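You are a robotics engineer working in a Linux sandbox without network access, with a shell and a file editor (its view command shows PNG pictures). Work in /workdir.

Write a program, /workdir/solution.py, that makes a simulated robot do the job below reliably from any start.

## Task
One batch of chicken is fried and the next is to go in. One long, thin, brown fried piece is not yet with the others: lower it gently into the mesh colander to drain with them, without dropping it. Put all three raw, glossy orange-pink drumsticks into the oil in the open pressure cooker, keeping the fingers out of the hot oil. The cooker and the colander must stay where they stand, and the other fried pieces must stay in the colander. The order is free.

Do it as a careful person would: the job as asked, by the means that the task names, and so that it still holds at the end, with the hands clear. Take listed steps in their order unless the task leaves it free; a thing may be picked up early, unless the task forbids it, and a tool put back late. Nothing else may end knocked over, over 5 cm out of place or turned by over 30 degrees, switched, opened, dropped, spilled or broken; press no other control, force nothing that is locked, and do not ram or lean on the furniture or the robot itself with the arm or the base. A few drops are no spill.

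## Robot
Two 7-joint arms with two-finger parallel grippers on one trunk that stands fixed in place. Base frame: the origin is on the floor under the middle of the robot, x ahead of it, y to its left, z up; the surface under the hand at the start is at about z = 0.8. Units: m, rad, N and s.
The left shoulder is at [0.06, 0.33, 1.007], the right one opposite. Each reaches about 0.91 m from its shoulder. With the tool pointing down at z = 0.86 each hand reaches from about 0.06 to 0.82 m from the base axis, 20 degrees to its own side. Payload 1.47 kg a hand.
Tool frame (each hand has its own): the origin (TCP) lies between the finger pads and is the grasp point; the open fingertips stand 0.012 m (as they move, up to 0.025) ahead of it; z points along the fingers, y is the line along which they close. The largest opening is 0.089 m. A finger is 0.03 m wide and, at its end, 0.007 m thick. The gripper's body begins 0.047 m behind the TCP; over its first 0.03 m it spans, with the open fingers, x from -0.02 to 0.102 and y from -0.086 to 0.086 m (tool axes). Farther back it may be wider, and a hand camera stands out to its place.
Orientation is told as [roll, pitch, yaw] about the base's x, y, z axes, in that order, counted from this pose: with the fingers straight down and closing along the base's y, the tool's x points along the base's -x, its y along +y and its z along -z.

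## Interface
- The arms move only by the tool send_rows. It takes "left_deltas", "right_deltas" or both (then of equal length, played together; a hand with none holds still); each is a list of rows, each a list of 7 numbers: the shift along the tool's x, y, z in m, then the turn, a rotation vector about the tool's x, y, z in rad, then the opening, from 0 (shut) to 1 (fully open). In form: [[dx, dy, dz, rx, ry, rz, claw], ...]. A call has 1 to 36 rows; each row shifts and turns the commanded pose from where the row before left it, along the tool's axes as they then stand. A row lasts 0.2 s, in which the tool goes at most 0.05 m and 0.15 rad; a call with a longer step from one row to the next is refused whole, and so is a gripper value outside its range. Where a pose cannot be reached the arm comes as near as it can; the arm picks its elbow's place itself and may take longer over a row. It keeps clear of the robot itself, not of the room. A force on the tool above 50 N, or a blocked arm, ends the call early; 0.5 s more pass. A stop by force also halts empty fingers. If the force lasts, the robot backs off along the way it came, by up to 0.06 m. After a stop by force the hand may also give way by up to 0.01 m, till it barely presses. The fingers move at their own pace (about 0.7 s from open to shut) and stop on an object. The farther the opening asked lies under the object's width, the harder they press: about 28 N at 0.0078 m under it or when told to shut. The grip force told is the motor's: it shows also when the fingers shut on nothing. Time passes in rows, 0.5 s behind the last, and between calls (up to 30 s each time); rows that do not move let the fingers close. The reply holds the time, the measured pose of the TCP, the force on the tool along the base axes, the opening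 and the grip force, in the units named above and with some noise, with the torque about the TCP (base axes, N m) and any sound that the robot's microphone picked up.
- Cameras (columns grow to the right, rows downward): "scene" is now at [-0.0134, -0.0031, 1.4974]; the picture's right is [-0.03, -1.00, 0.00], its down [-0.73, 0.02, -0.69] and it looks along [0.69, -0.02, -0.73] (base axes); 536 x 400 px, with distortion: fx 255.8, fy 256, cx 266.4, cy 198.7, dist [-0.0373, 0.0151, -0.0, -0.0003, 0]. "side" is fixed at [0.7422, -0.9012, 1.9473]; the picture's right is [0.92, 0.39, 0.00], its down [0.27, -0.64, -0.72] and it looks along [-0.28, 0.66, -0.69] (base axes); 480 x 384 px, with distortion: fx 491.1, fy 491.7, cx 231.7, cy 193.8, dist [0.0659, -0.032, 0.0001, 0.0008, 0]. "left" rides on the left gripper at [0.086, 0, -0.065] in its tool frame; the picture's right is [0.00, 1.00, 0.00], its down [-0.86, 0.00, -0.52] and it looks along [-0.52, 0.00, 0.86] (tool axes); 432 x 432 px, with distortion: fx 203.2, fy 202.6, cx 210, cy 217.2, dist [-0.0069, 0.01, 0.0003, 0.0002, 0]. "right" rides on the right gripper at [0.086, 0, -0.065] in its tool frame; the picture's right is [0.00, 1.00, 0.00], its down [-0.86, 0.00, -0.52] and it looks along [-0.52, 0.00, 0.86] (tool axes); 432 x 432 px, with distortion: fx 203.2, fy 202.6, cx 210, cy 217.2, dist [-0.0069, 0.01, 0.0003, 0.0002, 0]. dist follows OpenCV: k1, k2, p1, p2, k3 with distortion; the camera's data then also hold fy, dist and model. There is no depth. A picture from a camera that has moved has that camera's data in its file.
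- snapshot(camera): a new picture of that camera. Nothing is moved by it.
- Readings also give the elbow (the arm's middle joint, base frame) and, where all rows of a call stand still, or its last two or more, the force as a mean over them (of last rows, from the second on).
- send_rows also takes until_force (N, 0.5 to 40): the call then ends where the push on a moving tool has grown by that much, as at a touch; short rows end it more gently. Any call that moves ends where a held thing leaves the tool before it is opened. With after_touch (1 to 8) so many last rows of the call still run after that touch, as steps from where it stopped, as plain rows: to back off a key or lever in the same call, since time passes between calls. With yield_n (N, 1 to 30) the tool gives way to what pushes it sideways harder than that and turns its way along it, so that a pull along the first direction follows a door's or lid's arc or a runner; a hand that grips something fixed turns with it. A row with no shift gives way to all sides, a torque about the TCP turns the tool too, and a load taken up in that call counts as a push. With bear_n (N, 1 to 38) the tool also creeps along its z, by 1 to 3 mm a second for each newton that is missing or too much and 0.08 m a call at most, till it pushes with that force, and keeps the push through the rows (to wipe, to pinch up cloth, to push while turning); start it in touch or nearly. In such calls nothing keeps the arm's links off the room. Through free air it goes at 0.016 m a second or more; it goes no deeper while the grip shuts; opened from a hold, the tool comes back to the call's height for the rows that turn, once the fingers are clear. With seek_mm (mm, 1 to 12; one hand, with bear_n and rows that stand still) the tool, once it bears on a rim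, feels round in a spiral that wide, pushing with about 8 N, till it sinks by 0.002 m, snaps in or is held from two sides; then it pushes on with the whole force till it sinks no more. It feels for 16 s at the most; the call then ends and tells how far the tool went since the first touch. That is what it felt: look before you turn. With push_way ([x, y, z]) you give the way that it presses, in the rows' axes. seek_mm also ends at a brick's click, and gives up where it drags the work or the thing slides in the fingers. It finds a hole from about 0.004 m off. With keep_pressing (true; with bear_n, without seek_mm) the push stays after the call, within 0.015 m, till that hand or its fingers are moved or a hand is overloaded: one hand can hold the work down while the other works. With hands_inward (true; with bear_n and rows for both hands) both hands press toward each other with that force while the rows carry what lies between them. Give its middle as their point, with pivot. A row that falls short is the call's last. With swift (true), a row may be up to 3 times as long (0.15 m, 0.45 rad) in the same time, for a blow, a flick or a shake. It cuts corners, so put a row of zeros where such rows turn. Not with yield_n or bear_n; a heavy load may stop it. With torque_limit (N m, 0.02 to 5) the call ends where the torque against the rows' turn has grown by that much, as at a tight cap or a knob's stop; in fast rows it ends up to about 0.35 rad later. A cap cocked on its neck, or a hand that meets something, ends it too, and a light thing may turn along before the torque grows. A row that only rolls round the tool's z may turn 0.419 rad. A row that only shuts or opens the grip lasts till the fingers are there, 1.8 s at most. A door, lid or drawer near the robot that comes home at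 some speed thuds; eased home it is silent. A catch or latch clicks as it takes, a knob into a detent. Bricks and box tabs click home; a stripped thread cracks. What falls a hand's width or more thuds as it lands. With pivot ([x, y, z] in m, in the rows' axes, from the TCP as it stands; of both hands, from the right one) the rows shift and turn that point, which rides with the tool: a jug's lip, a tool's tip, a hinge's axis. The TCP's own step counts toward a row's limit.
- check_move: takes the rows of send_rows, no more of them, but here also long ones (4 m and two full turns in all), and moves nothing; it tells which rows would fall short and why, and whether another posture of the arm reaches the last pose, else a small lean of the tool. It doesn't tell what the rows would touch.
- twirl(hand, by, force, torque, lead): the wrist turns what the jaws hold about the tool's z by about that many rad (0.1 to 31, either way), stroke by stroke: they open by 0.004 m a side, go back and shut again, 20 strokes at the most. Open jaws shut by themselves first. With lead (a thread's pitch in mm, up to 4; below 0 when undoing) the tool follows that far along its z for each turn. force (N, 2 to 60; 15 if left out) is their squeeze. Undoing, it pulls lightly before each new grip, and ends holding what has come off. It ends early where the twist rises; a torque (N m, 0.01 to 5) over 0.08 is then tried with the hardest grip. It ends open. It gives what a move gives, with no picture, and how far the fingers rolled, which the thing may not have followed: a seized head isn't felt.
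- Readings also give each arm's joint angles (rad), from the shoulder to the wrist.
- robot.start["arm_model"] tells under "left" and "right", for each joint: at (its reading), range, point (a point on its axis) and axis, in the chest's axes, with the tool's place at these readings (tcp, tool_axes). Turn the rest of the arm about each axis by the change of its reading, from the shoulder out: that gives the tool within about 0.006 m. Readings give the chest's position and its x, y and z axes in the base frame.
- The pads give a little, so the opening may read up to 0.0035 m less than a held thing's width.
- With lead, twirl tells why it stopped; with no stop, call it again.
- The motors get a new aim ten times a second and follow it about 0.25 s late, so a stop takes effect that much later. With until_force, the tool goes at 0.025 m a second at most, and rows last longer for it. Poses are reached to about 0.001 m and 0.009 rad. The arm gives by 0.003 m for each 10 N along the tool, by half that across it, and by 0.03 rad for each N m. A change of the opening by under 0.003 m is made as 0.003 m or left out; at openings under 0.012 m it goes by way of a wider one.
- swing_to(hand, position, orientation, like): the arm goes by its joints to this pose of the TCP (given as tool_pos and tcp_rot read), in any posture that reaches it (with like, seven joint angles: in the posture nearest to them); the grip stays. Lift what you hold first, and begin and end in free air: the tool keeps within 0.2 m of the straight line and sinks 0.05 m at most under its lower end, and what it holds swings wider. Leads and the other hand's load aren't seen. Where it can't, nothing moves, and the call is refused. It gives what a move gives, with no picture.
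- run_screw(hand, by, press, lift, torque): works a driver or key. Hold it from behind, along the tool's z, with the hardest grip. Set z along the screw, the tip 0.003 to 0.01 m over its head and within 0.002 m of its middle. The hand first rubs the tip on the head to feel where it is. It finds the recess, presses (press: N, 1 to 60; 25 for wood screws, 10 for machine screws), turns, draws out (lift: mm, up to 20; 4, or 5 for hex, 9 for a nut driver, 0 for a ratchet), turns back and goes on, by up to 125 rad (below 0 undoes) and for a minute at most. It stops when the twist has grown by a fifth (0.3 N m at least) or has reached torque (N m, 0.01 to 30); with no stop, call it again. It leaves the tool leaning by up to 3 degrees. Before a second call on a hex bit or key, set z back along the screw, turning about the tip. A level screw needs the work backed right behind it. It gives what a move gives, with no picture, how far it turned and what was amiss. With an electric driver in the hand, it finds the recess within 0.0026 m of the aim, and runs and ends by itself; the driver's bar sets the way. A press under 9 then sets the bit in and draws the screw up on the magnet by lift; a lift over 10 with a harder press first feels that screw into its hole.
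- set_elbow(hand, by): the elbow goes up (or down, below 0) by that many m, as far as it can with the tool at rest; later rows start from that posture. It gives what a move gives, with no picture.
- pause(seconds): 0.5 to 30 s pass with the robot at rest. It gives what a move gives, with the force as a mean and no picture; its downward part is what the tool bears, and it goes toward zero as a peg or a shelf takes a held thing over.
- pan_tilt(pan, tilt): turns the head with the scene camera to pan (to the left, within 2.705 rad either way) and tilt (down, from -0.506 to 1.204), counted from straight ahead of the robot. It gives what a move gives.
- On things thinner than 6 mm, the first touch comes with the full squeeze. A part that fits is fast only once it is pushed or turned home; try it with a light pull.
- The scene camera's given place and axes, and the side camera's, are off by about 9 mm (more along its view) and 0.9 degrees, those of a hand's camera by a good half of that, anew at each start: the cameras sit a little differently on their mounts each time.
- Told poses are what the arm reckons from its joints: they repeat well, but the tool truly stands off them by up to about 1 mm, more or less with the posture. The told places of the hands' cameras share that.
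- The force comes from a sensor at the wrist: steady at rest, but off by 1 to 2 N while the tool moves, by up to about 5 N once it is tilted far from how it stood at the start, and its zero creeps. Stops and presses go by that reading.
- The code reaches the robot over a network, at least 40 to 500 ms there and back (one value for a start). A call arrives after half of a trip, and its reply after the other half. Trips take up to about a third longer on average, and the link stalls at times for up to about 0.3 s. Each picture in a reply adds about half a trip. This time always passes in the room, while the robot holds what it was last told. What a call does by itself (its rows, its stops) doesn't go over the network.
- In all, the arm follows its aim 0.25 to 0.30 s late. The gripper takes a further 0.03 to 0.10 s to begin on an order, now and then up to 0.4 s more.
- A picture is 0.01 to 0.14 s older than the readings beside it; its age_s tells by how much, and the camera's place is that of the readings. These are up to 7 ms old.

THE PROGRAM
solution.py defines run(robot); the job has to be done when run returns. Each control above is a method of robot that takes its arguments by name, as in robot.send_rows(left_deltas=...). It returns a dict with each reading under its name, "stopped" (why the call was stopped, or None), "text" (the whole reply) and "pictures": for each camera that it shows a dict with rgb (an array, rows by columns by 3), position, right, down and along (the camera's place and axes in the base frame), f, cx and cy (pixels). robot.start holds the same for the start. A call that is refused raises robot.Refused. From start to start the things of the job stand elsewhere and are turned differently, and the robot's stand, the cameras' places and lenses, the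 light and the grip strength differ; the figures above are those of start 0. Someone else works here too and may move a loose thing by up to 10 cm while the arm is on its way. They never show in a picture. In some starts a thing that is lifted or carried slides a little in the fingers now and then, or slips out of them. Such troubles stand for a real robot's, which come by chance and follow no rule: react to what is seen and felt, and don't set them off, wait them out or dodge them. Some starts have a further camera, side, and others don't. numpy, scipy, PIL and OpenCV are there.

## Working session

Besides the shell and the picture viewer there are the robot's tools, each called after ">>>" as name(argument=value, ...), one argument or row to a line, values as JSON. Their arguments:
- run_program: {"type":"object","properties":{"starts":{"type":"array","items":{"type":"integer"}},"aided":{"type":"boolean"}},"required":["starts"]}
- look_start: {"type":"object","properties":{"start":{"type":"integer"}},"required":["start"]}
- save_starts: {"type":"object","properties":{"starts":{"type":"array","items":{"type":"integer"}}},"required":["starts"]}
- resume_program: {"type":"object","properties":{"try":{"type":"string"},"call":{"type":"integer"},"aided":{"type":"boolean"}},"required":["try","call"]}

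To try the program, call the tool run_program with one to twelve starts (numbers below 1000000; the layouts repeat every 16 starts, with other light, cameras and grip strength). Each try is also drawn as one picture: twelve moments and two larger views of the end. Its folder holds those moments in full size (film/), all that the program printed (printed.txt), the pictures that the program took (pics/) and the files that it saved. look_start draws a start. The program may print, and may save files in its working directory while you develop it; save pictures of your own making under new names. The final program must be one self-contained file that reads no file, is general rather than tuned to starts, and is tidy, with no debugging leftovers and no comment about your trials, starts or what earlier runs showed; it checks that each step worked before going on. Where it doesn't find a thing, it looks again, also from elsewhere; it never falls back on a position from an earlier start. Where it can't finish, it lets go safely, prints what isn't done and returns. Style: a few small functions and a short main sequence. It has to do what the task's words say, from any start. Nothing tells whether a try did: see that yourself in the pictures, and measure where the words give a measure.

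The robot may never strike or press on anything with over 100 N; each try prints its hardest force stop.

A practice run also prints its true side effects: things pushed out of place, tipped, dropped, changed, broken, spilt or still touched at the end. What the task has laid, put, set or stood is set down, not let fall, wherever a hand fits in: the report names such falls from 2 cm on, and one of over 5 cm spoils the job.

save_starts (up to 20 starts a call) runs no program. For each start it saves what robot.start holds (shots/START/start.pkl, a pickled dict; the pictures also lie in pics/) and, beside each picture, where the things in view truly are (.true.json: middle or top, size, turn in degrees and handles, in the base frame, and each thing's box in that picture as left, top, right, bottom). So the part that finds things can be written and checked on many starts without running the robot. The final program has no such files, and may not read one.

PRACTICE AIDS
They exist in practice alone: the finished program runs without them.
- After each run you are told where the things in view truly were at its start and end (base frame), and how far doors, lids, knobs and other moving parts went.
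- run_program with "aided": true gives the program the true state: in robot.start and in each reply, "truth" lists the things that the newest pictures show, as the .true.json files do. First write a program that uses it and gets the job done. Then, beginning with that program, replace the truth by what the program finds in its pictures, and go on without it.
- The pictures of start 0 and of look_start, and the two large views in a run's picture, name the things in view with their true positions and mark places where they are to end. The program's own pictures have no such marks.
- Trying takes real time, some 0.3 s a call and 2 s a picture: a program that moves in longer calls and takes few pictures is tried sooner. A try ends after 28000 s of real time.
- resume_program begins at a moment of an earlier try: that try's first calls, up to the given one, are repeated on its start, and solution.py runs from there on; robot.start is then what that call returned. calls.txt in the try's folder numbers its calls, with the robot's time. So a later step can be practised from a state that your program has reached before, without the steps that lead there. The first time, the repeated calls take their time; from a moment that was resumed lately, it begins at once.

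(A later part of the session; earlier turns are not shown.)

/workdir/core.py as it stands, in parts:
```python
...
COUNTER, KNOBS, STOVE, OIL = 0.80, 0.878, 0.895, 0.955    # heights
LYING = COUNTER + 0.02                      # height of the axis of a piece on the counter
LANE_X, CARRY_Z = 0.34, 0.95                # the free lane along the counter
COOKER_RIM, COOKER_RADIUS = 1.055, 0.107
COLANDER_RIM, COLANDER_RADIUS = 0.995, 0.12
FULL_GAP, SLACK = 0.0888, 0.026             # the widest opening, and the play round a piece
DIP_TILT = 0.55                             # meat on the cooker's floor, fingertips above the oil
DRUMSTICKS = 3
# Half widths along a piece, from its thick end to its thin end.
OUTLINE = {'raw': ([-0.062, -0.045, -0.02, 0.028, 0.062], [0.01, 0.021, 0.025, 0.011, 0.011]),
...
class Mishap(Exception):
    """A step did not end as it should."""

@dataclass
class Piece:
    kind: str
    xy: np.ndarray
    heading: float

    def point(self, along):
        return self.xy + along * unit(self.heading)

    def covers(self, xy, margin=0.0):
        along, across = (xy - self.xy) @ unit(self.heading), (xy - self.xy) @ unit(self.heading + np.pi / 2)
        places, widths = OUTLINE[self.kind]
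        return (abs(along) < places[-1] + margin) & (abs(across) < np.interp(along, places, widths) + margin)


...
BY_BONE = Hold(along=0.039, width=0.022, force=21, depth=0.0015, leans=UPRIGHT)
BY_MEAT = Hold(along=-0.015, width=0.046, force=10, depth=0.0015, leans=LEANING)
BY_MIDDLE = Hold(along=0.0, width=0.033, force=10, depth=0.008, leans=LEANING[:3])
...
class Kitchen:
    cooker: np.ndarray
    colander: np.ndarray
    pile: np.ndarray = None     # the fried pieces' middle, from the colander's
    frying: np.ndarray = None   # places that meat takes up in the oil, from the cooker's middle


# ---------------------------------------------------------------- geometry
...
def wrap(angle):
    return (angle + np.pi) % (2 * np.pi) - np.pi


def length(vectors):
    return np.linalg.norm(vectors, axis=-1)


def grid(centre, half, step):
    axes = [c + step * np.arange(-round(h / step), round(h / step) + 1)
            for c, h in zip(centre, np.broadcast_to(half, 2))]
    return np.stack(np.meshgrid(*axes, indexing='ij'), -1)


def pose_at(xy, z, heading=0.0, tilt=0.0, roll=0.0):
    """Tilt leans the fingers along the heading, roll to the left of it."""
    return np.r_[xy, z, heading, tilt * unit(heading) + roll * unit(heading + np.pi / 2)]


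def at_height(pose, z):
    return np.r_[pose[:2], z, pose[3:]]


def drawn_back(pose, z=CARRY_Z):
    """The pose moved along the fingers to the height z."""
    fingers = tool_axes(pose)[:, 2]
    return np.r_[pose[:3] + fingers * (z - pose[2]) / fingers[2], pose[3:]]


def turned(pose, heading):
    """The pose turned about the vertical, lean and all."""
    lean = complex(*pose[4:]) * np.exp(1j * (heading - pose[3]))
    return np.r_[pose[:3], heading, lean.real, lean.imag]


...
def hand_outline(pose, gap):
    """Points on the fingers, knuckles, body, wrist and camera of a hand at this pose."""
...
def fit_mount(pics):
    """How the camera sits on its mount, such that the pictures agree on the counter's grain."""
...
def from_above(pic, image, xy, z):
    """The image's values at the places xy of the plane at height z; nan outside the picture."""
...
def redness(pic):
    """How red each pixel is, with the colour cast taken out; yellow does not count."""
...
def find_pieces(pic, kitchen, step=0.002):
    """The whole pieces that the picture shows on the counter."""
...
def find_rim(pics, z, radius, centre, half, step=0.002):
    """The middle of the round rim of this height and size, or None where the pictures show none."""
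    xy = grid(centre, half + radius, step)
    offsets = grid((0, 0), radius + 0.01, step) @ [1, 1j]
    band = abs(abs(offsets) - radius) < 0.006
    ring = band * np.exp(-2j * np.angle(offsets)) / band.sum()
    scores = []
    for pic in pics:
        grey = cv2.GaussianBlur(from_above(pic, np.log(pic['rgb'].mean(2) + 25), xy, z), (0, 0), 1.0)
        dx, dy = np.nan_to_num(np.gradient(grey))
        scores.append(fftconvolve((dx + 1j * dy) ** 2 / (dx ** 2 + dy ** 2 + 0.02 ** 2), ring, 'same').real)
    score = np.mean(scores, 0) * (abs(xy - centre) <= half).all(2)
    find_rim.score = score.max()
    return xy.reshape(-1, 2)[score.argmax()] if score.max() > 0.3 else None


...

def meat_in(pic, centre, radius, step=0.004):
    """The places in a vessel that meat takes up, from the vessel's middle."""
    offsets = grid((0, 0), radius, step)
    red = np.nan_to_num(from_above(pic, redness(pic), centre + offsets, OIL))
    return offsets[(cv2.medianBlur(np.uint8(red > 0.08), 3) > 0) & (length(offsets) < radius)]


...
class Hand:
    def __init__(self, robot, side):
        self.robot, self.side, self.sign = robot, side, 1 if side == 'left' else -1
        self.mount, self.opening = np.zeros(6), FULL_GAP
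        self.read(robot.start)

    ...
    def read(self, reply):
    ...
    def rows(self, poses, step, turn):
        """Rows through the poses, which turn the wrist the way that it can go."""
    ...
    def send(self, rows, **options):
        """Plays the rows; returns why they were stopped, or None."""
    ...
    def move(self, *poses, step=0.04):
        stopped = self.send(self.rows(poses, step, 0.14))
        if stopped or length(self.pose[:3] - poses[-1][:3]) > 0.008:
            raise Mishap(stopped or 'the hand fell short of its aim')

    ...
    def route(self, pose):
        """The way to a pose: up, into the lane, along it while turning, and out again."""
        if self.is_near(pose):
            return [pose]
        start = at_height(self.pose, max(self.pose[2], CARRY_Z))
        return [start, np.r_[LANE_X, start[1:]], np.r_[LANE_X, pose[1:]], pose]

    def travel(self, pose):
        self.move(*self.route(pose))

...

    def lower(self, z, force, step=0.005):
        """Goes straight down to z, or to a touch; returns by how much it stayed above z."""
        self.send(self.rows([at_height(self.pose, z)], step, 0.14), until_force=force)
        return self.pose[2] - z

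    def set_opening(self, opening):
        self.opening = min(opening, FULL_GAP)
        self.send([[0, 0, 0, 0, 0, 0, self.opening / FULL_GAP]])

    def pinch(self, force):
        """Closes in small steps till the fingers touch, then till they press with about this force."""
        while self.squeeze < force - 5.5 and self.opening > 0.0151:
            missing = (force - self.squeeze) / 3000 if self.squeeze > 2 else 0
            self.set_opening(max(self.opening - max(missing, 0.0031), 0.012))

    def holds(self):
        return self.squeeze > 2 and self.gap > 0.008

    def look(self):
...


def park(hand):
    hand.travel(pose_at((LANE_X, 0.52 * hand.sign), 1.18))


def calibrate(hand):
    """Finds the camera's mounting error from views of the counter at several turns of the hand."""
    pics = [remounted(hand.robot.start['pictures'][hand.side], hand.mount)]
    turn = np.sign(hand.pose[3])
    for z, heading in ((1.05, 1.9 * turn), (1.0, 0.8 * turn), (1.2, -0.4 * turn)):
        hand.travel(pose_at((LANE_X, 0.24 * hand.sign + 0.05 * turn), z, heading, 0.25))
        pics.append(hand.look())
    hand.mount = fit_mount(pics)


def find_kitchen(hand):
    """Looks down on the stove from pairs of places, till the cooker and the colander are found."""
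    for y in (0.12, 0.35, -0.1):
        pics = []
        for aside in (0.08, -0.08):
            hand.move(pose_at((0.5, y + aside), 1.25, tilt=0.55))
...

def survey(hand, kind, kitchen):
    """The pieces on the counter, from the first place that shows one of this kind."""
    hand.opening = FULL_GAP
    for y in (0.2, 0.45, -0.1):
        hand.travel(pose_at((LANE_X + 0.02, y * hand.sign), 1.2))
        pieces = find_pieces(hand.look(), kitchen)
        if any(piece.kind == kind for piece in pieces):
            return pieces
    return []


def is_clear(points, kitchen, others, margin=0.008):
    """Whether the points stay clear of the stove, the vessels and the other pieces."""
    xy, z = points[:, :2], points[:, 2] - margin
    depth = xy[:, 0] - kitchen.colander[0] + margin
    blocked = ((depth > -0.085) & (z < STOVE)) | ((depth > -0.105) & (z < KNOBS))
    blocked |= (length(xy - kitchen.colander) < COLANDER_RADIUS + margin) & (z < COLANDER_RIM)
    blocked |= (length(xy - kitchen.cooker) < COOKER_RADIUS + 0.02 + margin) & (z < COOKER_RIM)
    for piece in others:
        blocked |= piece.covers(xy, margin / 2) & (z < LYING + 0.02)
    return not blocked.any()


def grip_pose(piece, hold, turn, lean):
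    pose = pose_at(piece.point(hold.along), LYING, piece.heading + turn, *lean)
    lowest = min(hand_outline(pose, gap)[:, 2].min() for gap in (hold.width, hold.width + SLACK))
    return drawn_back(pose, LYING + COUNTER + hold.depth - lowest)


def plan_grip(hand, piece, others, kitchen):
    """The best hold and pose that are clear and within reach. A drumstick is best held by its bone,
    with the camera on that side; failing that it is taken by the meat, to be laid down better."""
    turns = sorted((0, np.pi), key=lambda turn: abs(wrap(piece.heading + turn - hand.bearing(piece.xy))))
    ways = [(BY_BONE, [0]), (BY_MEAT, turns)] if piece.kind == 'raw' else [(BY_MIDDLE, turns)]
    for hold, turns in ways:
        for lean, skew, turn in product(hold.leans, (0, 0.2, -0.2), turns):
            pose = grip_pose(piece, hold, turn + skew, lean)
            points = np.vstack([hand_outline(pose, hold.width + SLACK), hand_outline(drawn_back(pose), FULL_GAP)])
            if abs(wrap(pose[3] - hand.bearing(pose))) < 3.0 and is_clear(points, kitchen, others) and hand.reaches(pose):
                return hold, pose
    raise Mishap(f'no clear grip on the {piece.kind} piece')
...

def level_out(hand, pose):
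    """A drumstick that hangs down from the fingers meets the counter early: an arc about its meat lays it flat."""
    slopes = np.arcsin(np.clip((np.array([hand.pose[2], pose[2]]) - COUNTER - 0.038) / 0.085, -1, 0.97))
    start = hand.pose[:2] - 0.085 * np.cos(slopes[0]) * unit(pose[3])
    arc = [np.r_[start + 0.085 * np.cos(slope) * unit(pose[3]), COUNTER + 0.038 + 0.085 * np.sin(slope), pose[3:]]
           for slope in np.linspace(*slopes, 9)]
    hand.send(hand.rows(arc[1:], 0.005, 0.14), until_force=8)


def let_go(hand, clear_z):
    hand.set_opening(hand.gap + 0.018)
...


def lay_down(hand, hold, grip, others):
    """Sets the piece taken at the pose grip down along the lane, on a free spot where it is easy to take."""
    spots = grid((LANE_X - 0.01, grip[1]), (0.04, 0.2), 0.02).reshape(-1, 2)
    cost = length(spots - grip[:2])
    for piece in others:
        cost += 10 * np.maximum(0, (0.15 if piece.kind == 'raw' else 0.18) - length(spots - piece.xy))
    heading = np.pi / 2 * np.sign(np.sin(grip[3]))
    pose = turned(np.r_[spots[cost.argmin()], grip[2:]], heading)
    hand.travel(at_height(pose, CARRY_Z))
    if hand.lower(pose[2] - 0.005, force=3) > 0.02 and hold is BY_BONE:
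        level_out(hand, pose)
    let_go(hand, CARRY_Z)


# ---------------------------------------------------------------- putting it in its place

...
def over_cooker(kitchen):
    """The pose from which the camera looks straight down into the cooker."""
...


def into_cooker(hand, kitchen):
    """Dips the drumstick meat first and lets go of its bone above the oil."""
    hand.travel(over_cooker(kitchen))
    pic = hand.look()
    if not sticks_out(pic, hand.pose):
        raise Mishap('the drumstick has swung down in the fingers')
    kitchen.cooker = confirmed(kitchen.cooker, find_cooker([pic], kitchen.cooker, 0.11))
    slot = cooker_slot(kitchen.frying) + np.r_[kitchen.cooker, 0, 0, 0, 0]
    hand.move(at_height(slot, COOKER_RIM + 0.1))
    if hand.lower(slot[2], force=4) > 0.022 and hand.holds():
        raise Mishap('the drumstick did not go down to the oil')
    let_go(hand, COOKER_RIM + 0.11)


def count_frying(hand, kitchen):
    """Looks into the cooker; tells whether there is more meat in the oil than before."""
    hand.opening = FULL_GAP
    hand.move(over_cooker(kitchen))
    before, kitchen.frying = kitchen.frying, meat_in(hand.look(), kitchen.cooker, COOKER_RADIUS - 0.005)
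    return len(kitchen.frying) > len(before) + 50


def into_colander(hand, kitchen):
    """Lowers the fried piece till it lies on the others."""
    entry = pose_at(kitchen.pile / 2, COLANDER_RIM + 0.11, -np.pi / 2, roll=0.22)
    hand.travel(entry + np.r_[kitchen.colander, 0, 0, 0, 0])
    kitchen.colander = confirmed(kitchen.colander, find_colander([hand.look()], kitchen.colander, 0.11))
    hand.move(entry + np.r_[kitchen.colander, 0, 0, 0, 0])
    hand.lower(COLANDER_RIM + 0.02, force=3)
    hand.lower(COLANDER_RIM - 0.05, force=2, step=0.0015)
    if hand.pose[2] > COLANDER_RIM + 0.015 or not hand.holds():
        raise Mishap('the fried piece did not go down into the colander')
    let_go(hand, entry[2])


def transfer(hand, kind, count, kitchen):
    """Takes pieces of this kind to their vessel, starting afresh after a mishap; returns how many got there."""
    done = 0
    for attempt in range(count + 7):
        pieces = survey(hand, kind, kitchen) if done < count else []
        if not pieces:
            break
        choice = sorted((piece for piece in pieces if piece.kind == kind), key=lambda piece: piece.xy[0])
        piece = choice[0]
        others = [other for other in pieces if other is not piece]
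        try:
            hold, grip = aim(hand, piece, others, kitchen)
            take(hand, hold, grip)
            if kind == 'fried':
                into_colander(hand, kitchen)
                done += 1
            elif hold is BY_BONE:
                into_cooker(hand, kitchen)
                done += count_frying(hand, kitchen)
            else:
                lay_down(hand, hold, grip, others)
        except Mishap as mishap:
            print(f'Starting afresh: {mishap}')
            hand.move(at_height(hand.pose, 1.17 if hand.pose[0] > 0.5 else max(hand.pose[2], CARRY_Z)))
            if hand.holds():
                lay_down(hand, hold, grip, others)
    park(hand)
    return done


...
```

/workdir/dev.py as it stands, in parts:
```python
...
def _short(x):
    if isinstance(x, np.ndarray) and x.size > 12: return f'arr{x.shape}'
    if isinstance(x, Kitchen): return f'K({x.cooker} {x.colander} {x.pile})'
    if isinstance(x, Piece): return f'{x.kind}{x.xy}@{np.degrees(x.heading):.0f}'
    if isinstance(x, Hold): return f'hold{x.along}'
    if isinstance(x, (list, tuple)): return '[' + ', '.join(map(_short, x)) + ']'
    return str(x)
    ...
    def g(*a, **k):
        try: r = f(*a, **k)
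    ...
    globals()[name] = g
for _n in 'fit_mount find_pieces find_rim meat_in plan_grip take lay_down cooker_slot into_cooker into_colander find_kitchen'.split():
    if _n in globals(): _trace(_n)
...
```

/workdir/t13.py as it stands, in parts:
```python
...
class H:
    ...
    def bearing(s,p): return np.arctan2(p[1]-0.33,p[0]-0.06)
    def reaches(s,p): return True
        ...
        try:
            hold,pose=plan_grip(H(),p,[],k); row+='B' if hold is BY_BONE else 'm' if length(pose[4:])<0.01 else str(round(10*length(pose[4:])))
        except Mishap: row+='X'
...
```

```bash
cd /workdir; cp core.py core_v2.py; python - <<'E'
s=open('core.py').read()
def rep(a,b):
    global s
    assert s.count(a)==1,(s.count(a),a)
    s=s.replace(a,b)
rep("    find_rim.score = score.max()\n","")
rep('''@dataclass
class Kitchen:''','''@dataclass
class Grip:
    piece: Piece
    others: list
    hold: Hold
    pose: np.ndarray


@dataclass
class Kitchen:''')
rep('''    frying: np.ndarray = None   # places that meat takes up in the oil, from the cooker's middle
''','''    frying: np.ndarray = None   # places that meat takes up in the oil, from the cooker's middle
    draining: bool = False      # whether the stray piece has been laid in the colander
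''')
rep('''DRUMSTICKS = 3
''','''DRUMSTICKS, DRUMSTICK_AREA = 3, 0.004       # how many there are, and what one covers from above
CELL = 0.004                                # the grain of the maps of what lies in a vessel
''')
rep('''def meat_in(pic, centre, radius, step=0.004):''','''def meat_in(pic, centre, radius):''')
rep("offsets = grid((0, 0), radius, step)\n    red = np.nan_to_num(from_above(pic, redness(pic), centre","offsets = grid((0, 0), radius, CELL)\n    red = np.nan_to_num(from_above(pic, redness(pic), centre")
rep("self.mount, self.opening = np.zeros(6), FULL_GAP","self.mount, self.opening, self.grip = np.zeros(6), FULL_GAP, None")
i=s.index('def park(hand):'); j=s.index('def calibrate(hand):')
s=s[:i]+s[j:]
rep('''    hand.mount = fit_mount(pics)
''','''    hand.mount = fit_mount(pics)
    return True


def park(hand):
    hand.travel(pose_at((LANE_X, 0.52 * hand.sign), 1.18))
    return True
''')
i=s.index('def survey('); j=s.index('def level_out(')
s=s[:i]+'''def survey(hand, kind, kitchen):
    """The pieces on the counter, from the first place that shows one of this kind."""
    hand.opening = FULL_GAP
    for y, z, heading in ((0.2, 1.2, 0), (0.45, 1.2, 0), (0.3, 1.1, 1.2), (0.05, 1.1, -1.2), (-0.1, 1.2, 0)):
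        hand.travel(pose_at((LANE_X + 0.02, y * hand.sign), z, heading * hand.sign))
        pieces = find_pieces(hand.look(), kitchen)
        if any(piece.kind == kind for piece in pieces):
            return pieces
    return []


def is_clear(points, kitchen, others, margin=0.008):
    """Whether the points stay clear of the stove, the vessels and the other pieces."""
    xy, z = points[:, :2], points[:, 2] - margin
    depth = xy[:, 0] - kitchen.colander[0] + margin
    bowl = np.interp(points[:, 2], (STOVE, STOVE + 0.05, COLANDER_RIM), (0.07, 0.11, COLANDER_RADIUS + 0.002))
    blocked = ((depth > -0.085) & (z < STOVE)) | ((depth > -0.105) & (z < KNOBS))
    blocked |= (length(xy - kitchen.colander) < bowl + margin) & (z < COLANDER_RIM)
    blocked |= (length(xy - kitchen.cooker) < COOKER_RADIUS + 0.02 + margin) & (z < COOKER_RIM)
    for piece in others:
        blocked |= piece.covers(xy, margin / 2) & (z < LYING + 0.02)
    return not blocked.any()


def grip_pose(piece, hold, turn, lean):
    pose = pose_at(piece.point(hold.along), LYING, piece.heading + turn, *lean)
    lowest = min(hand_outline(pose, gap)[:, 2].min() for gap in (hold.width, hold.width + SLACK))
    return drawn_back(pose, LYING + COUNTER + hold.depth - lowest)


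def swept(pose, gap):
    """Points that the hand passes on its way down to a grip."""
    way = [*np.linspace(drawn_back(pose), just_above(pose), 4), *np.linspace(just_above(pose), pose, 4)]
    return np.vstack([hand_outline(drawn_back(pose), FULL_GAP)] + [hand_outline(step, gap) for step in way])


def plan_grip(hand, piece, pieces, kitchen):
    """The best grip that is clear and within reach, or None. A drumstick is best held by its bone,
    with the camera on that side; failing that it is taken by the meat, to be laid down better."""
    others = [other for other in pieces if other is not piece]
    turns = sorted((0, np.pi), key=lambda turn: abs(wrap(piece.heading + turn - hand.bearing(piece.xy))))
    ways = [(BY_BONE, [0]), (BY_MEAT, turns)] if piece.kind == 'raw' else [(BY_MIDDLE, turns)]
    for hold, turns in ways:
        for lean, skew, turn in product(hold.leans, (0, 0.2, -0.2), turns):
            pose = grip_pose(piece, hold, turn + skew, lean)
            if (abs(wrap(pose[3] - hand.bearing(pose))) < 3.0
                    and is_clear(swept(pose, hold.width + SLACK), kitchen, others) and hand.reaches(pose)):
                return Grip(piece, others, hold, pose)
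    return None


def best_grip(hand, wanted, pieces, kitchen):
    """The grip on the easiest of the wanted pieces; taking that one makes room for the others."""
    grips = [grip for grip in (plan_grip(hand, piece, pieces, kitchen) for piece in wanted) if grip]
    if not grips:
        raise Mishap(f'there is no clear grip on the {wanted[0].kind} piece')
    return min(grips, key=lambda grip: (grip.hold is BY_MEAT, grip.piece.xy[0]))


def aim(hand, grip, kitchen):
    """Brings the hand over the piece, following it if it has been moved; returns the grip as planned from there."""
    for _ in range(3):
        earlier = grip.piece
        hand.travel(drawn_back(grip.pose))
        seen = sorted(find_pieces(hand.look(), kitchen), key=lambda piece: length(piece.xy - earlier.xy))
        if not seen or seen[0].kind != earlier.kind or length(seen[0].xy - earlier.xy) > 0.12:
            break
        unseen = [other for other in grip.others if all(length(other.xy - piece.xy) > 0.04 for piece in seen)]
        grip = best_grip(hand, seen[:1], seen + unseen, kitchen)
        if length(grip.piece.xy - earlier.xy) < 0.025:
            return grip
    raise Mishap(f'the {earlier.kind} piece is not where it was')


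def take(hand, grip):
    hold, pose = grip.hold, grip.pose
    hand.grip, hand.opening = grip, hold.width + SLACK
    hand.move(*hand.route(drawn_back(pose)), just_above(pose))
    if hand.lower(pose[2], force=4) > 0.004:
        raise Mishap('the fingers met something on their way down')
    hand.pinch(hold.force)
    if not hand.holds() or abs(hand.gap - hold.width) > 0.008:
        hand.set_opening(hold.width + SLACK)
        raise Mishap('the fingers did not close on the piece as planned')
    hand.move(just_above(pose), drawn_back(pose), step=0.025)
    hand.pinch(hold.force - 3)
    if not hand.holds():
        raise Mishap('the piece slipped out')


def pick_up(hand, kind, kitchen):
    """Takes a piece of this kind off the counter; tells whether there was one."""
    pieces = survey(hand, kind, kitchen)
    if pieces:
        grip = best_grip(hand, [piece for piece in pieces if piece.kind == kind], pieces, kitchen)
        take(hand, aim(hand, grip, kitchen))
    return bool(pieces)


'''+s[j:]
rep('''def drawn_back(pose''','''def just_above(pose):
    return at_height(pose, pose[2] + 0.055)


def drawn_back(pose''')
i=s.index('def lay_down('); j=s.index('# ---------------------------------------------------------------- putting')
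s=s[:i]+'''def lay_down(hand):
    """Sets the held piece down along the lane, on a free spot where it is easy to take."""
    grip = hand.grip
    spots = grid((LANE_X - 0.01, grip.pose[1]), (0.04, 0.2), 0.02).reshape(-1, 2)
    cost = length(spots - grip.pose[:2])
    for piece in grip.others:
        cost += 10 * np.maximum(0, (0.15 if piece.kind == 'raw' else 0.18) - length(spots - piece.xy))
    pose = turned(np.r_[spots[cost.argmin()], grip.pose[2:]], np.copysign(np.pi / 2, np.sin(grip.pose[3])))
    hand.travel(at_height(pose, CARRY_Z))
    if hand.lower(pose[2] - 0.005, force=3) > 0.02 and grip.hold is BY_BONE:
        level_out(hand, pose)
    let_go(hand, CARRY_Z)


def recover(hand):
    """Rises into free air, and lays down whatever the hand still holds."""
    if hand.pose[0] > 0.5 and hand.pose[2] < COOKER_RIM + 0.1:
        hand.move(at_height(hand.pose, COOKER_RIM + 0.11))
    elif hand.pose[2] < CARRY_Z - 0.01:
        hand.move(drawn_back(hand.pose))
    if hand.holds():
        lay_down(hand)


'''+s[j:]
i=s.index('def count_frying('); j=s.index('def into_colander(')
s=s[:i]+'''def count_frying(hand, kitchen):
    """Looks into the cooker; tells how many drumsticks lie in the oil."""
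    hand.opening = FULL_GAP
    hand.travel(over_cooker(kitchen))
    kitchen.frying = meat_in(hand.look(), kitchen.cooker, COOKER_RADIUS - 0.005)
    return round(len(kitchen.frying) * CELL ** 2 / DRUMSTICK_AREA)


'''+s[j:]
i=s.index('def transfer(')
s=s[:i]+'''# ---------------------------------------------------------------- the job

def fry_next(hand, kitchen):
    """Deals with one drumstick; tells whether all of them are in the oil."""
    if pick_up(hand, 'raw', kitchen):
        if hand.grip.hold is BY_MEAT:
            lay_down(hand)
            return False
        into_cooker(hand, kitchen)
    return count_frying(hand, kitchen) >= DRUMSTICKS


def drain_stray(hand, kitchen):
    """Tells whether the stray piece has been laid in the colander and is no longer on the counter."""
    if not pick_up(hand, 'fried', kitchen):
        return kitchen.draining
    into_colander(hand, kitchen)
    kitchen.draining = True
    return False


def persist(times, step, hand, *args):
    """Repeats a step till it has a result, each time from free air and with an empty hand."""
    for _ in range(times):
        try:
            recover(hand)
            result = step(hand, *args)
            if result:
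                return result
        except (Mishap, hand.robot.Refused) as mishap:
            print(f'Starting afresh: {mishap}')
    return None


def run(robot):
    left, right = Hand(robot, 'left'), Hand(robot, 'right')
    persist(2, calibrate, right)
    persist(2, park, right)
    persist(2, calibrate, left)
    kitchen = persist(2, find_kitchen, left)
    frying = kitchen and persist(14, fry_next, left, kitchen)
    persist(3, park, left)
    draining = kitchen and persist(7, drain_stray, right, kitchen)
    persist(3, park, right)
    print('All drumsticks are in the oil.' if frying else 'Not done: not all drumsticks were seen in the oil.')
    print('The fried piece is in the colander.' if draining else 'Not done: the fried piece is not in the colander.')
'''
open('core.py','w').write(s)

d=open('dev.py').read()
d=d.replace("    if isinstance(x, Hold):","    if isinstance(x, Grip): return f'G({_short(x.piece)} hold{x.hold.along} {x.pose})'\n    if isinstance(x, Hold):")
d=d.replace("'fit_mount find_pieces find_rim meat_in plan_grip take","'fit_mount find_pieces find_rim meat_in best_grip count_frying sticks_out take")
open('dev.py','w').write(d)
t=open('t13.py').read()
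t=t.replace("hold,pose=plan_grip(H(),p,[],k);","g=best_grip(H(),[p],[],k); hold,pose=g.hold,g.pose;")
open('t13.py','w').write(t)
E
python t13.py; wc -l core.py
```

```text
y 0.0 heading 0..345
0.41 mmmmm22BBBBBBBBBBB222mmm
0.42 mmmmm224BBBBBBBBB4222mmm
0.43 mmmm2444BBBBBBBBB44422mm
0.44 42224XXXXXBBBBBBXXXX4422
0.45 3444XXXXXXBBBBBXXXXXX444
0.46  33XXXXXXXXX XXXXXXXXX33
0.47    XXXXXXX     XXXXXXX  
0.48     XXXXX       XXXXX   
y 0.25 heading 0..345
0.41 mmmmmBBBBBBBBBBBBBBBmmmm
0.42 mmmmmmBBBBBBBBBBBBBmmmmm
0.43 mmmmm24BBBBBBBBBBB42mmmm
0.44 mmmm2444BBBBBBBBB4442mmm
0.45 mmm24444BBBBBBBBB44442mm
0.46  mm44XXXXBBB BBBXXXX4422
0.47    4XXXXXX     XXXXXX4  
0.48     XXXXX       XXXXX   
671 core.py
```

```bash
cd /workdir; python - <<'E'
s=open('core.py').read()
def rep(a,b):
    global s
    assert s.count(a)==1,(s.count(a),a)
    s=s.replace(a,b)
rep('''def just_above(pose):
    return at_height(pose, pose[2] + 0.055)


''','')
rep('''    way = [*np.linspace(drawn_back(pose), just_above(pose), 4), *np.linspace(just_above(pose), pose, 4)]
''','''    way = np.linspace(drawn_back(pose), pose, 7)
''')
rep('''    def lower(self, z, force, step=0.005):
        """Goes straight down to z, or to a touch; returns by how much it stayed above z."""
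        self.send(self.rows([at_height(self.pose, z)], step, 0.14), until_force=force)
        return self.pose[2] - z
''','''    def lower(self, pose, force, step=0.005):
        """Goes down to the pose, or to a touch; returns by how much it stayed above the pose."""
        self.send(self.rows([pose], step, 0.14), until_force=force)
        return self.pose[2] - pose[2]
''')
rep('''    hold, pose = grip.hold, grip.pose
    hand.grip, hand.opening = grip, hold.width + SLACK
    hand.move(*hand.route(drawn_back(pose)), just_above(pose))
    if hand.lower(pose[2], force=4) > 0.004:''','''    hold, pose = grip.hold, grip.pose
    hand.grip, hand.opening = grip, hold.width + SLACK
    hand.move(*hand.route(drawn_back(pose)), drawn_back(pose, pose[2] + 0.055))
    if hand.lower(pose, force=4) > 0.004:''')
rep("hand.move(just_above(pose), drawn_back(pose), step=0.025)","hand.move(drawn_back(pose), step=0.025)")
rep("hand.lower(pose[2] - 0.005, force=3)","hand.lower(at_height(pose, pose[2] - 0.005), force=3)")
rep("hand.lower(slot[2], force=4)","hand.lower(slot, force=4)")
rep("hand.lower(COLANDER_RIM + 0.02, force=3)","hand.lower(at_height(hand.pose, COLANDER_RIM + 0.02), force=3)")
rep("hand.lower(COLANDER_RIM - 0.05, force=2, step=0.0015)","hand.lower(at_height(hand.pose, COLANDER_RIM - 0.05), force=2, step=0.0015)")
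open('core.py','w').write(s)
E
python t13.py; cat core.py dev.py > solution.py
```

```text
y 0.0 heading 0..345
0.41 mmmmm22BBBBBBBBBBB222mmm
0.42 mmmmm222BBBBBBBBB2222mmm
0.43 mmmm2244BBBBBBBBB44222mm
0.44 2222244444BBBBBB44444422
0.45 44244444XXBBBBBXX4444444
0.46  4444XXXXXXX XXXXXXX4444
0.47    XXXXXXX     XXXXXXX  
0.48     XXXXX       XXXXX   
y 0.25 heading 0..345
0.41 mmmmmBBBBBBBBBBBBBBBmmmm
0.42 mmmmmmBBBBBBBBBBBBBmmmmm
0.43 mmmmm24BBBBBBBBBBB42mmmm
0.44 mmmm2444BBBBBBBBB4442mmm
0.45 mmm24444BBBBBBBBB44442mm
0.46  mm44XXXXBBB BBBXXXX4422
0.47    4XXXXXX     XXXXXX4  
0.48     XXXXX       XXXXX   
```

>>> run_program(
  starts=[3008,3009,3010,3011,3012,3013,3014,3015],
)

```text
start 3008: the program ran to its end; ended at 301 s after 187 calls; force stops 0; side effects: marinated drumstick was let fall 2 cm into its place; marinated drumstick was let fall 2 cm into its place; marinated drumstick was let fall 2 cm into its place; picture: runs/026_start3008/film.png
truly, at the start (base frame, m): long fried chicken piece middle [0.351, -0.329, 0.819], turned -90.0 degrees; colander top [0.609, 0.048, 0.916], turned -90.0 degrees; marinated drumstick middle [0.399, -0.093, 0.822], turned -21.0 degrees; marinated drumstick middle [0.27, 0.251, 0.82], turned 49.0 degrees; marinated drumstick middle [0.4, 0.108, 0.82], turned -56.0 degrees; fried drumstick middle [0.565, 0.038, 0.936], turned -90.0 degrees; fried thigh middle [0.615, -0.011, 0.938], turned -90.0 degrees; mesh colander middle [0.609, 0.048, 0.945], turned -90.0 degrees; right burner knob middle [0.511, -0.193, 0.858], turned to -0.0 degrees (shut 0.0, open 170.0); middle burner knob middle [0.517, -0.03, 0.858], turned to -0.0 degrees (shut 0.0, open 170.0); fried thigh middle [0.594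, 0.105, 0.943], turned -90.0 degrees; fried drumstick middle [0.631, 0.047, 0.938], turned -90.0 degrees; pan support middle [0.632, -0.239, 0.912], turned -94.0 degrees
truly, at the end (base frame, m): long fried chicken piece middle [0.623, 0.048, 0.976], turned 111.0 degrees; colander top [0.609, 0.048, 0.916], turned -90.0 degrees; marinated drumstick middle [0.672, 0.29, 0.957], turned -17.0 degrees; cooker top [0.672, 0.29, 0.935], turned -83.0 degrees; marinated drumstick middle [0.703, 0.346, 0.955], turned -1.0 degrees; marinated drumstick middle [0.69, 0.237, 0.955], turned -7.0 degrees; mesh colander middle [0.609, 0.048, 0.945], turned -90.0 degrees; fried drumstick middle [0.631, 0.047, 0.938], turned -90.0 degrees; fried thigh middle [0.592, 0.106, 0.943], turned -90.0 degrees; small fried chicken piece middle [0.642, 0.123, 0.944], turned -89.0 degrees; fried thigh middle [0.615, -0.011, 0.938], turned -90.0 degrees; fried drumstick middle [0.565, 0.038, 0.936], turned -90.0 degrees; small fried chicken piece middle [0.665, 0.076, 0.935], turned -90.0 degrees; pan support middle [0.785, 0.02, 0.912], turned -89.0 degrees; onion sliver middle [0.673, -0.103, 0.896], turned 82.0 degrees; middle burner knob middle [0.517, -0.03, 0.858], turned to -0.0 degrees (shut 0.0, open 170.0)
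truly, parts that move: right burner knob turns from 0 (shut) to 170 (open) degrees: -0 at the start, -0 to -0 on the way, -0 at the end; middle burner knob turns from 0 (shut) to 170 (open) degrees: -0 at the start, -0 to -0 on the way, -0 at the end; left burner knob turns from 0 (shut) to 170 (open) degrees: -0 at the start, -0 to -0 on the way, -0 at the end
Starting afresh: the hand fell short of its aim
Starting afresh: the hand fell short of its aim
Starting afresh: the hand fell short of its aim
Starting afresh: the hand fell short of its aim
Starting afresh: the hand fell short of its aim
Starting afresh: the hand fell short of its aim
Starting afresh: the hand fell short of its aim
Starting afresh: the hand fell short of its aim
Starting afresh: the hand fell short of its aim
All drumsticks are in the oil.
Not done: the fried piece is not in the colander.

start 3009: the program ran to its end; ended at 251 s after 141 calls; force stops 0; side effects: marinated drumstick was let fall 2 cm into its place; marinated drumstick was let fall 2 cm into its place; picture: runs/026_start3009/film.png
truly, at the start (base frame, m): long fried chicken piece middle [0.351, -0.264, 0.819], turned -90.0 degrees; colander top [0.609, 0.048, 0.916], turned -90.0 degrees; marinated drumstick middle [0.253, 0.324, 0.822], turned -38.0 degrees; marinated drumstick middle [0.412, 0.106, 0.82], turned -130.0 degrees; marinated drumstick middle [0.357, -0.051, 0.82], turned 157.0 degrees; fried drumstick middle [0.565, 0.038, 0.936], turned -90.0 degrees; fried thigh middle [0.615, -0.011, 0.938], turned -90.0 degrees; mesh colander middle [0.609, 0.048, 0.945], turned -90.0 degrees; middle burner knob middle [0.517, -0.03, 0.858], turned to -0.0 degrees (shut 0.0, open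 170.0); fried thigh middle [0.594, 0.105, 0.943], turned -90.0 degrees
truly, at the end (base frame, m): long fried chicken piece middle [0.621, 0.052, 0.976], turned 105.0 degrees; colander top [0.609, 0.048, 0.916], turned -90.0 degrees; marinated drumstick middle [0.692, 0.344, 0.957], turned -16.0 degrees; cooker top [0.672, 0.29, 0.935], turned -83.0 degrees; marinated drumstick middle [0.666, 0.29, 0.955], turned 5.0 degrees; marinated drumstick middle [0.703, 0.235, 0.955], turned 18.0 degrees; mesh colander middle [0.609, 0.048, 0.945], turned -90.0 degrees; fried thigh middle [0.593, 0.106, 0.943], turned -90.0 degrees; fried drumstick middle [0.631, 0.047, 0.938], turned -90.0 degrees; small fried chicken piece middle [0.642, 0.123, 0.944], turned -89.0 degrees; fried thigh middle [0.615, -0.011, 0.938], turned -90.0 degrees; fried drumstick middle [0.565, 0.038, 0.936], turned -90.0 degrees; small fried chicken piece middle [0.665, 0.076, 0.935], turned -90.0 degrees; pan support middle [0.785, 0.02, 0.912], turned -89.0 degrees; onion sliver middle [0.673, -0.103, 0.896], turned 82.0 degrees; middle burner knob middle [0.517, -0.03, 0.858], turned to -0.0 degrees (shut 0.0, open 170.0)
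truly, parts that move: middle burner knob turns from 0 (shut) to 170 (open) degrees: -0 at the start, -0 to -0 on the way, -0 at the end; right burner knob turns from 0 (shut) to 170 (open) degrees: -0 at the start, -0 to -0 on the way, -0 at the end; left burner knob turns from 0 (shut) to 170 (open) degrees: -0 at the start, -0 to -0 on the way, -0 at the end
Starting afresh: the hand fell short of its aim
Starting afresh: the hand fell short of its aim
Starting afresh: the hand fell short of its aim
Starting afresh: the hand fell short of its aim
Starting afresh: the hand fell short of its aim
Starting afresh: the hand fell short of its aim
Starting afresh: the hand fell short of its aim
Starting afresh: the hand fell short of its aim
Starting afresh: the hand fell short of its aim
All drumsticks are in the oil.
Not done: the fried piece is not in the colander.

start 3010: the program ran to its end; ended at 314 s after 144 calls; force stops 0; side effects: marinated drumstick was let fall 2 cm into its place; marinated drumstick was let fall 2 cm into its place; marinated drumstick was let fall 2 cm into its place; picture: runs/026_start3010/film.png
truly, at the start (base frame, m): long fried chicken piece middle [0.351, -0.311, 0.819], turned -90.0 degrees; colander top [0.609, -0.052, 0.916], turned -90.0 degrees; marinated drumstick middle [0.381, 0.352, 0.822], turned -106.0 degrees; cooker top [0.672, 0.19, 0.935], turned -83.0 degrees; marinated drumstick middle [0.299, 0.079, 0.82], turned -112.0 degrees; marinated drumstick middle [0.323, -0.062, 0.82], turned 173.0 degrees; fried drumstick middle [0.565, -0.062, 0.936], turned -90.0 degrees; fried thigh middle [0.594, 0.005, 0.943], turned -90.0 degrees; pressure cooker middle [0.664, 0.253, 0.993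], turned -83.0 degrees; mesh colander middle [0.609, -0.052, 0.945], turned -90.0 degrees; fried thigh middle [0.615, -0.111, 0.938], turned -90.0 degrees; middle burner knob middle [0.517, -0.13, 0.858], turned to -0.0 degrees (shut 0.0, open 170.0); fried drumstick middle [0.631, -0.053, 0.938], turned -90.0 degrees
truly, at the end (base frame, m): long fried chicken piece middle [0.622, -0.048, 0.976], turned 109.0 degrees; marinated drumstick middle [0.67, 0.191, 0.957], turned -6.0 degrees; cooker top [0.672, 0.19, 0.935], turned -83.0 degrees; marinated drumstick middle [0.69, 0.247, 0.955], turned 1.0 degrees; marinated drumstick middle [0.696, 0.141, 0.955], turned 0.0 degrees; skimmer middle [0.33, 0.623, 0.802], turned -90.0 degrees; egg bowl middle [0.565, -0.61, 0.835], turned -90.0 degrees; raw chicken plate middle [0.535, 0.485, 0.809], turned -90.0 degrees; steel plate middle [0.35, -0.316, 0.811], turned -90.0 degrees; right burner knob middle [0.511, -0.293, 0.858], turned to -0.0 degrees (shut 0.0, open 170.0); pan support middle [0.632, -0.339, 0.912], turned -94.0 degrees
truly, parts that move: middle burner knob turns from 0 (shut) to 170 (open) degrees: -0 at the start, -0 to -0 on the way, -0 at the end; right burner knob turns from 0 (shut) to 170 (open) degrees: -0 at the start, -0 to -0 on the way, -0 at the end; left burner knob turns from 0 (shut) to 170 (open) degrees: -0 at the start, -0 to -0 on the way, -0 at the end; left pan cupboard door turns from 0 (shut) to 108 (open) degrees: 0 at the start, 0 to 0 on the way, 0 at the end
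All drumsticks are in the oil.
The fried piece is in the colander.

start 3011: the program ran to its end; ended at 350 s after 167 calls; force stops 0; side effects: marinated drumstick was let fall 2 cm into its place; marinated drumstick was let fall 2 cm into its place; picture: runs/026_start3011/film.png
truly, at the start (base frame, m): long fried chicken piece middle [0.351, -0.158, 0.819], turned -90.0 degrees; colander top [0.609, -0.052, 0.916], turned -90.0 degrees; marinated drumstick middle [0.426, 0.198, 0.822], turned -1.0 degrees; marinated drumstick middle [0.308, 0.315, 0.82], turned -129.0 degrees; marinated drumstick middle [0.262, 0.127, 0.82], turned -179.0 degrees; fried drumstick middle [0.565, -0.062, 0.936], turned -90.0 degrees; pressure cooker middle [0.664, 0.253, 0.993], turned -83.0 degrees; fried thigh middle [0.594, 0.005, 0.943], turned -90.0 degrees; mesh colander middle [0.609, -0.052, 0.945], turned -90.0 degrees; fried thigh middle [0.615, -0.111, 0.938], turned -90.0 degrees; left burner knob middle [0.525, 0.1, 0.858], turned to -0.0 degrees (shut 0.0, open 170.0); middle burner knob middle [0.517, -0.13, 0.858], turned to -0.0 degrees (shut 0.0, open 170.0); fried drumstick middle [0.631, -0.053, 0.938], turned -90.0 degrees
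truly, at the end (base frame, m): long fried chicken piece middle [0.621, -0.051, 0.976], turned 108.0 degrees; colander top [0.609, -0.052, 0.916], turned -90.0 degrees; marinated drumstick middle [0.672, 0.203, 0.957], turned -28.0 degrees; cooker top [0.672, 0.19, 0.935], turned -83.0 degrees; marinated drumstick middle [0.685, 0.129, 0.955], turned -12.0 degrees; marinated drumstick middle [0.703, 0.258, 0.955], turned -23.0 degrees; skimmer middle [0.33, 0.623, 0.802], turned -90.0 degrees; raw chicken plate middle [0.535, 0.485, 0.809], turned -90.0 degrees; egg bowl middle [0.565, -0.61, 0.835], turned -90.0 degrees; right burner knob middle [0.511, -0.293, 0.858], turned to -0.0 degrees (shut 0.0, open 170.0); pan support middle [0.632, -0.339, 0.912], turned -94.0 degrees; serving plate middle [0.545, 0.672, 0.812], turned -90.0 degrees
truly, parts that move: left burner knob turns from 0 (shut) to 170 (open) degrees: -0 at the start, -0 to -0 on the way, -0 at the end; middle burner knob turns from 0 (shut) to 170 (open) degrees: -0 at the start, -0 to -0 on the way, -0 at the end; right burner knob turns from 0 (shut) to 170 (open) degrees: -0 at the start, -0 to -0 on the way, -0 at the end; right pan cupboard door turns from 0 (shut) to 108 (open) degrees: 0 at the start, 0 to 0 on the way, 0 at the end; left pan cupboard door turns from 0 (shut) to 108 (open) degrees: 0 at the start, 0 to 0 on the way, 0 at the end
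All drumsticks are in the oil.
The fried piece is in the colander.

start 3012: the program ran to its end; ended at 276 s after 144 calls; force stops 0; side effects: marinated drumstick was let fall 2 cm into its place; picture: runs/026_start3012/film.png
truly, at the start (base frame, m): long fried chicken piece middle [0.351, -0.336, 0.819], turned -90.0 degrees; colander top [0.609, -0.002, 0.916], turned -90.0 degrees; marinated drumstick middle [0.341, 0.094, 0.822], turned 38.0 degrees; cooker top [0.672, 0.24, 0.935], turned -83.0 degrees; marinated drumstick middle [0.271, 0.309, 0.82], turned -87.0 degrees; marinated drumstick middle [0.307, -0.046, 0.82], turned 147.0 degrees; fried thigh middle [0.594, 0.055, 0.943], turned -90.0 degrees; fried drumstick middle [0.565, -0.012, 0.936], turned -90.0 degrees; pressure cooker middle [0.664, 0.303, 0.993], turned -83.0 degrees; left burner knob middle [0.525, 0.15, 0.858], turned to -0.0 degrees (shut 0.0, open 170.0); small fried chicken piece middle [0.642, 0.073, 0.944], turned -89.0 degrees; mesh colander middle [0.609, -0.002, 0.945], turned -90.0 degrees; fried drumstick middle [0.631, -0.003, 0.938], turned -90.0 degrees
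truly, at the end (base frame, m): long fried chicken piece middle [0.618, 0.0, 0.975], turned 99.0 degrees; colander top [0.609, -0.002, 0.916], turned -90.0 degrees; marinated drumstick middle [0.668, 0.243, 0.957], turned -4.0 degrees; cooker top [0.672, 0.24, 0.935], turned -83.0 degrees; marinated drumstick middle [0.698, 0.297, 0.955], turned 0.0 degrees; marinated drumstick middle [0.699, 0.19, 0.955], turned 2.0 degrees; steel plate middle [0.35, -0.341, 0.811], turned -90.0 degrees; egg bowl middle [0.565, -0.56, 0.835], turned -90.0 degrees; raw chicken plate middle [0.535, 0.535, 0.809], turned -90.0 degrees; skimmer middle [0.33, 0.673, 0.802], turned -90.0 degrees
truly, parts that move: left burner knob turns from 0 (shut) to 170 (open) degrees: -0 at the start, -0 to -0 on the way, -0 at the end; right burner knob turns from 0 (shut) to 170 (open) degrees: -0 at the start, -0 to -0 on the way, -0 at the end; middle burner knob turns from 0 (shut) to 170 (open) degrees: -0 at the start, -0 to -0 on the way, -0 at the end; left pan cupboard door turns from 0 (shut) to 108 (open) degrees: 0 at the start, 0 to 0 on the way, 0 at the end
All drumsticks are in the oil.
The fried piece is in the colander.

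start 3013: the program ran to its end; ended at 280 s after 172 calls; force stops 0; side effects: marinated drumstick was let fall 2 cm into its place; marinated drumstick was let fall 3 cm into its place; picture: runs/026_start3013/film.png
truly, at the start (base frame, m): long fried chicken piece middle [0.351, -0.051, 0.819], turned -90.0 degrees; colander top [0.609, 0.048, 0.916], turned -90.0 degrees; marinated drumstick middle [0.399, 0.421, 0.822], turned -66.0 degrees; marinated drumstick middle [0.238, 0.379, 0.82], turned -152.0 degrees; marinated drumstick middle [0.334, 0.245, 0.82], turned -23.0 degrees; fried drumstick middle [0.565, 0.038, 0.936], turned -90.0 degrees; fried thigh middle [0.594, 0.105, 0.943], turned -90.0 degrees; mesh colander middle [0.609, 0.048, 0.945], turned -90.0 degrees; fried thigh middle [0.615, -0.011, 0.938], turned -90.0 degrees; middle burner knob middle [0.517, -0.03, 0.858], turned to -0.0 degrees (shut 0.0, open 170.0); fried drumstick middle [0.631, 0.047, 0.938], turned -90.0 degrees; small fried chicken piece middle [0.642, 0.123, 0.944], turned -89.0 degrees; steel plate middle [0.35, -0.056, 0.811], turned -90.0 degrees
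truly, at the end (base frame, m): long fried chicken piece middle [0.619, 0.052, 0.976], turned 100.0 degrees; colander top [0.609, 0.048, 0.916], turned -90.0 degrees; marinated drumstick middle [0.698, 0.24, 0.957], turned 0.0 degrees; cooker top [0.672, 0.29, 0.935], turned -83.0 degrees; marinated drumstick middle [0.661, 0.295, 0.955], turned 7.0 degrees; marinated drumstick middle [0.69, 0.347, 0.955], turned -8.0 degrees; mesh colander middle [0.609, 0.048, 0.945], turned -90.0 degrees; fried thigh middle [0.594, 0.105, 0.943], turned -90.0 degrees; fried drumstick middle [0.631, 0.047, 0.938], turned -90.0 degrees; small fried chicken piece middle [0.642, 0.123, 0.944], turned -89.0 degrees; fried thigh middle [0.615, -0.011, 0.938], turned -90.0 degrees; fried drumstick middle [0.565, 0.038, 0.936], turned -90.0 degrees; small fried chicken piece middle [0.665, 0.076, 0.935], turned -90.0 degrees; pan support middle [0.785, 0.02, 0.912], turned -89.0 degrees; onion sliver middle [0.673, -0.103, 0.896], turned 82.0 degrees; middle burner knob middle [0.517, -0.03, 0.858], turned to -0.0 degrees (shut 0.0, open 170.0)
truly, parts that move: middle burner knob turns from 0 (shut) to 170 (open) degrees: -0 at the start, -0 to -0 on the way, -0 at the end; right burner knob turns from 0 (shut) to 170 (open) degrees: -0 at the start, -0 to -0 on the way, -0 at the end; left burner knob turns from 0 (shut) to 170 (open) degrees: -0 at the start, -0 to -0 on the way, -0 at the end; left pan cupboard door turns from 0 (shut) to 108 (open) degrees: 0 at the start, 0 to 0 on the way, 0 at the end
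Starting afresh: the hand fell short of its aim
Starting afresh: the hand fell short of its aim
Starting afresh: the hand fell short of its aim
Starting afresh: the hand fell short of its aim
Starting afresh: the hand fell short of its aim
Starting afresh: the hand fell short of its aim
Starting afresh: the hand fell short of its aim
Starting afresh: the hand fell short of its aim
Starting afresh: the hand fell short of its aim
All drumsticks are in the oil.
Not done: the fried piece is not in the colander.

start 3014: the program ran to its end; ended at 301 s after 166 calls; force stops 0; side effects: marinated drumstick was let fall 2 cm into its place; picture: runs/026_start3014/film.png
truly, at the start (base frame, m): long fried chicken piece middle [0.351, -0.184, 0.819], turned -90.0 degrees; colander top [0.609, -0.052, 0.916], turned -90.0 degrees; marinated drumstick middle [0.428, 0.313, 0.822], turned -84.0 degrees; cooker top [0.672, 0.19, 0.935], turned -83.0 degrees; marinated drumstick middle [0.261, 0.3, 0.82], turned 32.0 degrees; marinated drumstick middle [0.351, 0.09, 0.82], turned -62.0 degrees; fried drumstick middle [0.565, -0.062, 0.936], turned -90.0 degrees; fried thigh middle [0.594, 0.005, 0.943], turned -90.0 degrees; mesh colander middle [0.609, -0.052, 0.945], turned -90.0 degrees; fried thigh middle [0.615, -0.111, 0.938], turned -90.0 degrees; middle burner knob middle [0.517, -0.13, 0.858], turned to -0.0 degrees (shut 0.0, open 170.0); fried drumstick middle [0.631, -0.053, 0.938], turned -90.0 degrees; pressure cooker middle [0.664, 0.253, 0.993], turned -83.0 degrees
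truly, at the end (base frame, m): long fried chicken piece middle [0.62, -0.051, 0.976], turned 104.0 degrees; colander top [0.609, -0.052, 0.916], turned -90.0 degrees; marinated drumstick middle [0.669, 0.19, 0.957], turned 1.0 degrees; cooker top [0.672, 0.19, 0.935], turned -83.0 degrees; marinated drumstick middle [0.694, 0.247, 0.955], turned 1.0 degrees; marinated drumstick middle [0.701, 0.142, 0.955], turned 3.0 degrees; skimmer middle [0.33, 0.623, 0.802], turned -90.0 degrees; raw chicken plate middle [0.535, 0.485, 0.809], turned -90.0 degrees; egg bowl middle [0.565, -0.61, 0.835], turned -90.0 degrees; right burner knob middle [0.511, -0.293, 0.858], turned to -0.0 degrees (shut 0.0, open 170.0); pan support middle [0.632, -0.339, 0.912], turned -94.0 degrees; serving plate middle [0.545, 0.672, 0.812], turned -90.0 degrees
truly, parts that move: middle burner knob turns from 0 (shut) to 170 (open) degrees: -0 at the start, -0 to -0 on the way, -0 at the end; right burner knob turns from 0 (shut) to 170 (open) degrees: -0 at the start, -0 to -0 on the way, -0 at the end; left burner knob turns from 0 (shut) to 170 (open) degrees: -0 at the start, -0 to -0 on the way, -0 at the end; left pan cupboard door turns from 0 (shut) to 108 (open) degrees: 0 at the start, 0 to 0 on the way, 0 at the end
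All drumsticks are in the oil.
The fried piece is in the colander.

start 3015: the program ran to its end; ended at 280 s after 143 calls; force stops 0; side effects: marinated drumstick was let fall 2 cm into its place; marinated drumstick was let fall 3 cm into its place; picture: runs/026_start3015/film.png
truly, at the start (base frame, m): long fried chicken piece middle [0.351, -0.099, 0.819], turned -90.0 degrees; colander top [0.609, -0.052, 0.916], turned -90.0 degrees; marinated drumstick middle [0.421, 0.313, 0.822], turned -105.0 degrees; cooker top [0.672, 0.19, 0.935], turned -83.0 degrees; marinated drumstick middle [0.287, 0.321, 0.82], turned 29.0 degrees; marinated drumstick middle [0.387, 0.158, 0.82], turned 96.0 degrees; fried drumstick middle [0.565, -0.062, 0.936], turned -90.0 degrees; fried thigh middle [0.594, 0.005, 0.943], turned -90.0 degrees; mesh colander middle [0.609, -0.052, 0.945], turned -90.0 degrees; fried thigh middle [0.615, -0.111, 0.938], turned -90.0 degrees; fried drumstick middle [0.631, -0.053, 0.938], turned -90.0 degrees; small fried chicken piece middle [0.642, 0.023, 0.944], turned -89.0 degrees; pressure cooker middle [0.664, 0.253, 0.993], turned -83.0 degrees; middle burner knob middle [0.517, -0.13, 0.858], turned to -0.0 degrees (shut 0.0, open 170.0); steel plate middle [0.35, -0.104, 0.811], turned -90.0 degrees
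truly, at the end (base frame, m): long fried chicken piece middle [0.62, -0.048, 0.976], turned 108.0 degrees; colander top [0.609, -0.052, 0.916], turned -90.0 degrees; marinated drumstick middle [0.667, 0.192, 0.957], turned -9.0 degrees; cooker top [0.672, 0.19, 0.935], turned -83.0 degrees; marinated drumstick middle [0.702, 0.243, 0.955], turned -2.0 degrees; marinated drumstick middle [0.696, 0.14, 0.955], turned 3.0 degrees; skimmer middle [0.33, 0.623, 0.802], turned -90.0 degrees; raw chicken plate middle [0.535, 0.485, 0.809], turned -90.0 degrees; egg bowl middle [0.565, -0.61, 0.835], turned -90.0 degrees; right burner knob middle [0.511, -0.293, 0.858], turned to -0.0 degrees (shut 0.0, open 170.0); pan support middle [0.632, -0.339, 0.912], turned -94.0 degrees
truly, parts that move: middle burner knob turns from 0 (shut) to 170 (open) degrees: -0 at the start, -0 to -0 on the way, -0 at the end; right burner knob turns from 0 (shut) to 170 (open) degrees: -0 at the start, -0 to -0 on the way, -0 at the end; left burner knob turns from 0 (shut) to 170 (open) degrees: -0 at the start, -0 to -0 on the way, -0 at the end; left pan cupboard door turns from 0 (shut) to 108 (open) degrees: 0 at the start, 0 to 0 on the way, 0 at the end
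All drumsticks are in the oil.
The fried piece is in the colander.
```

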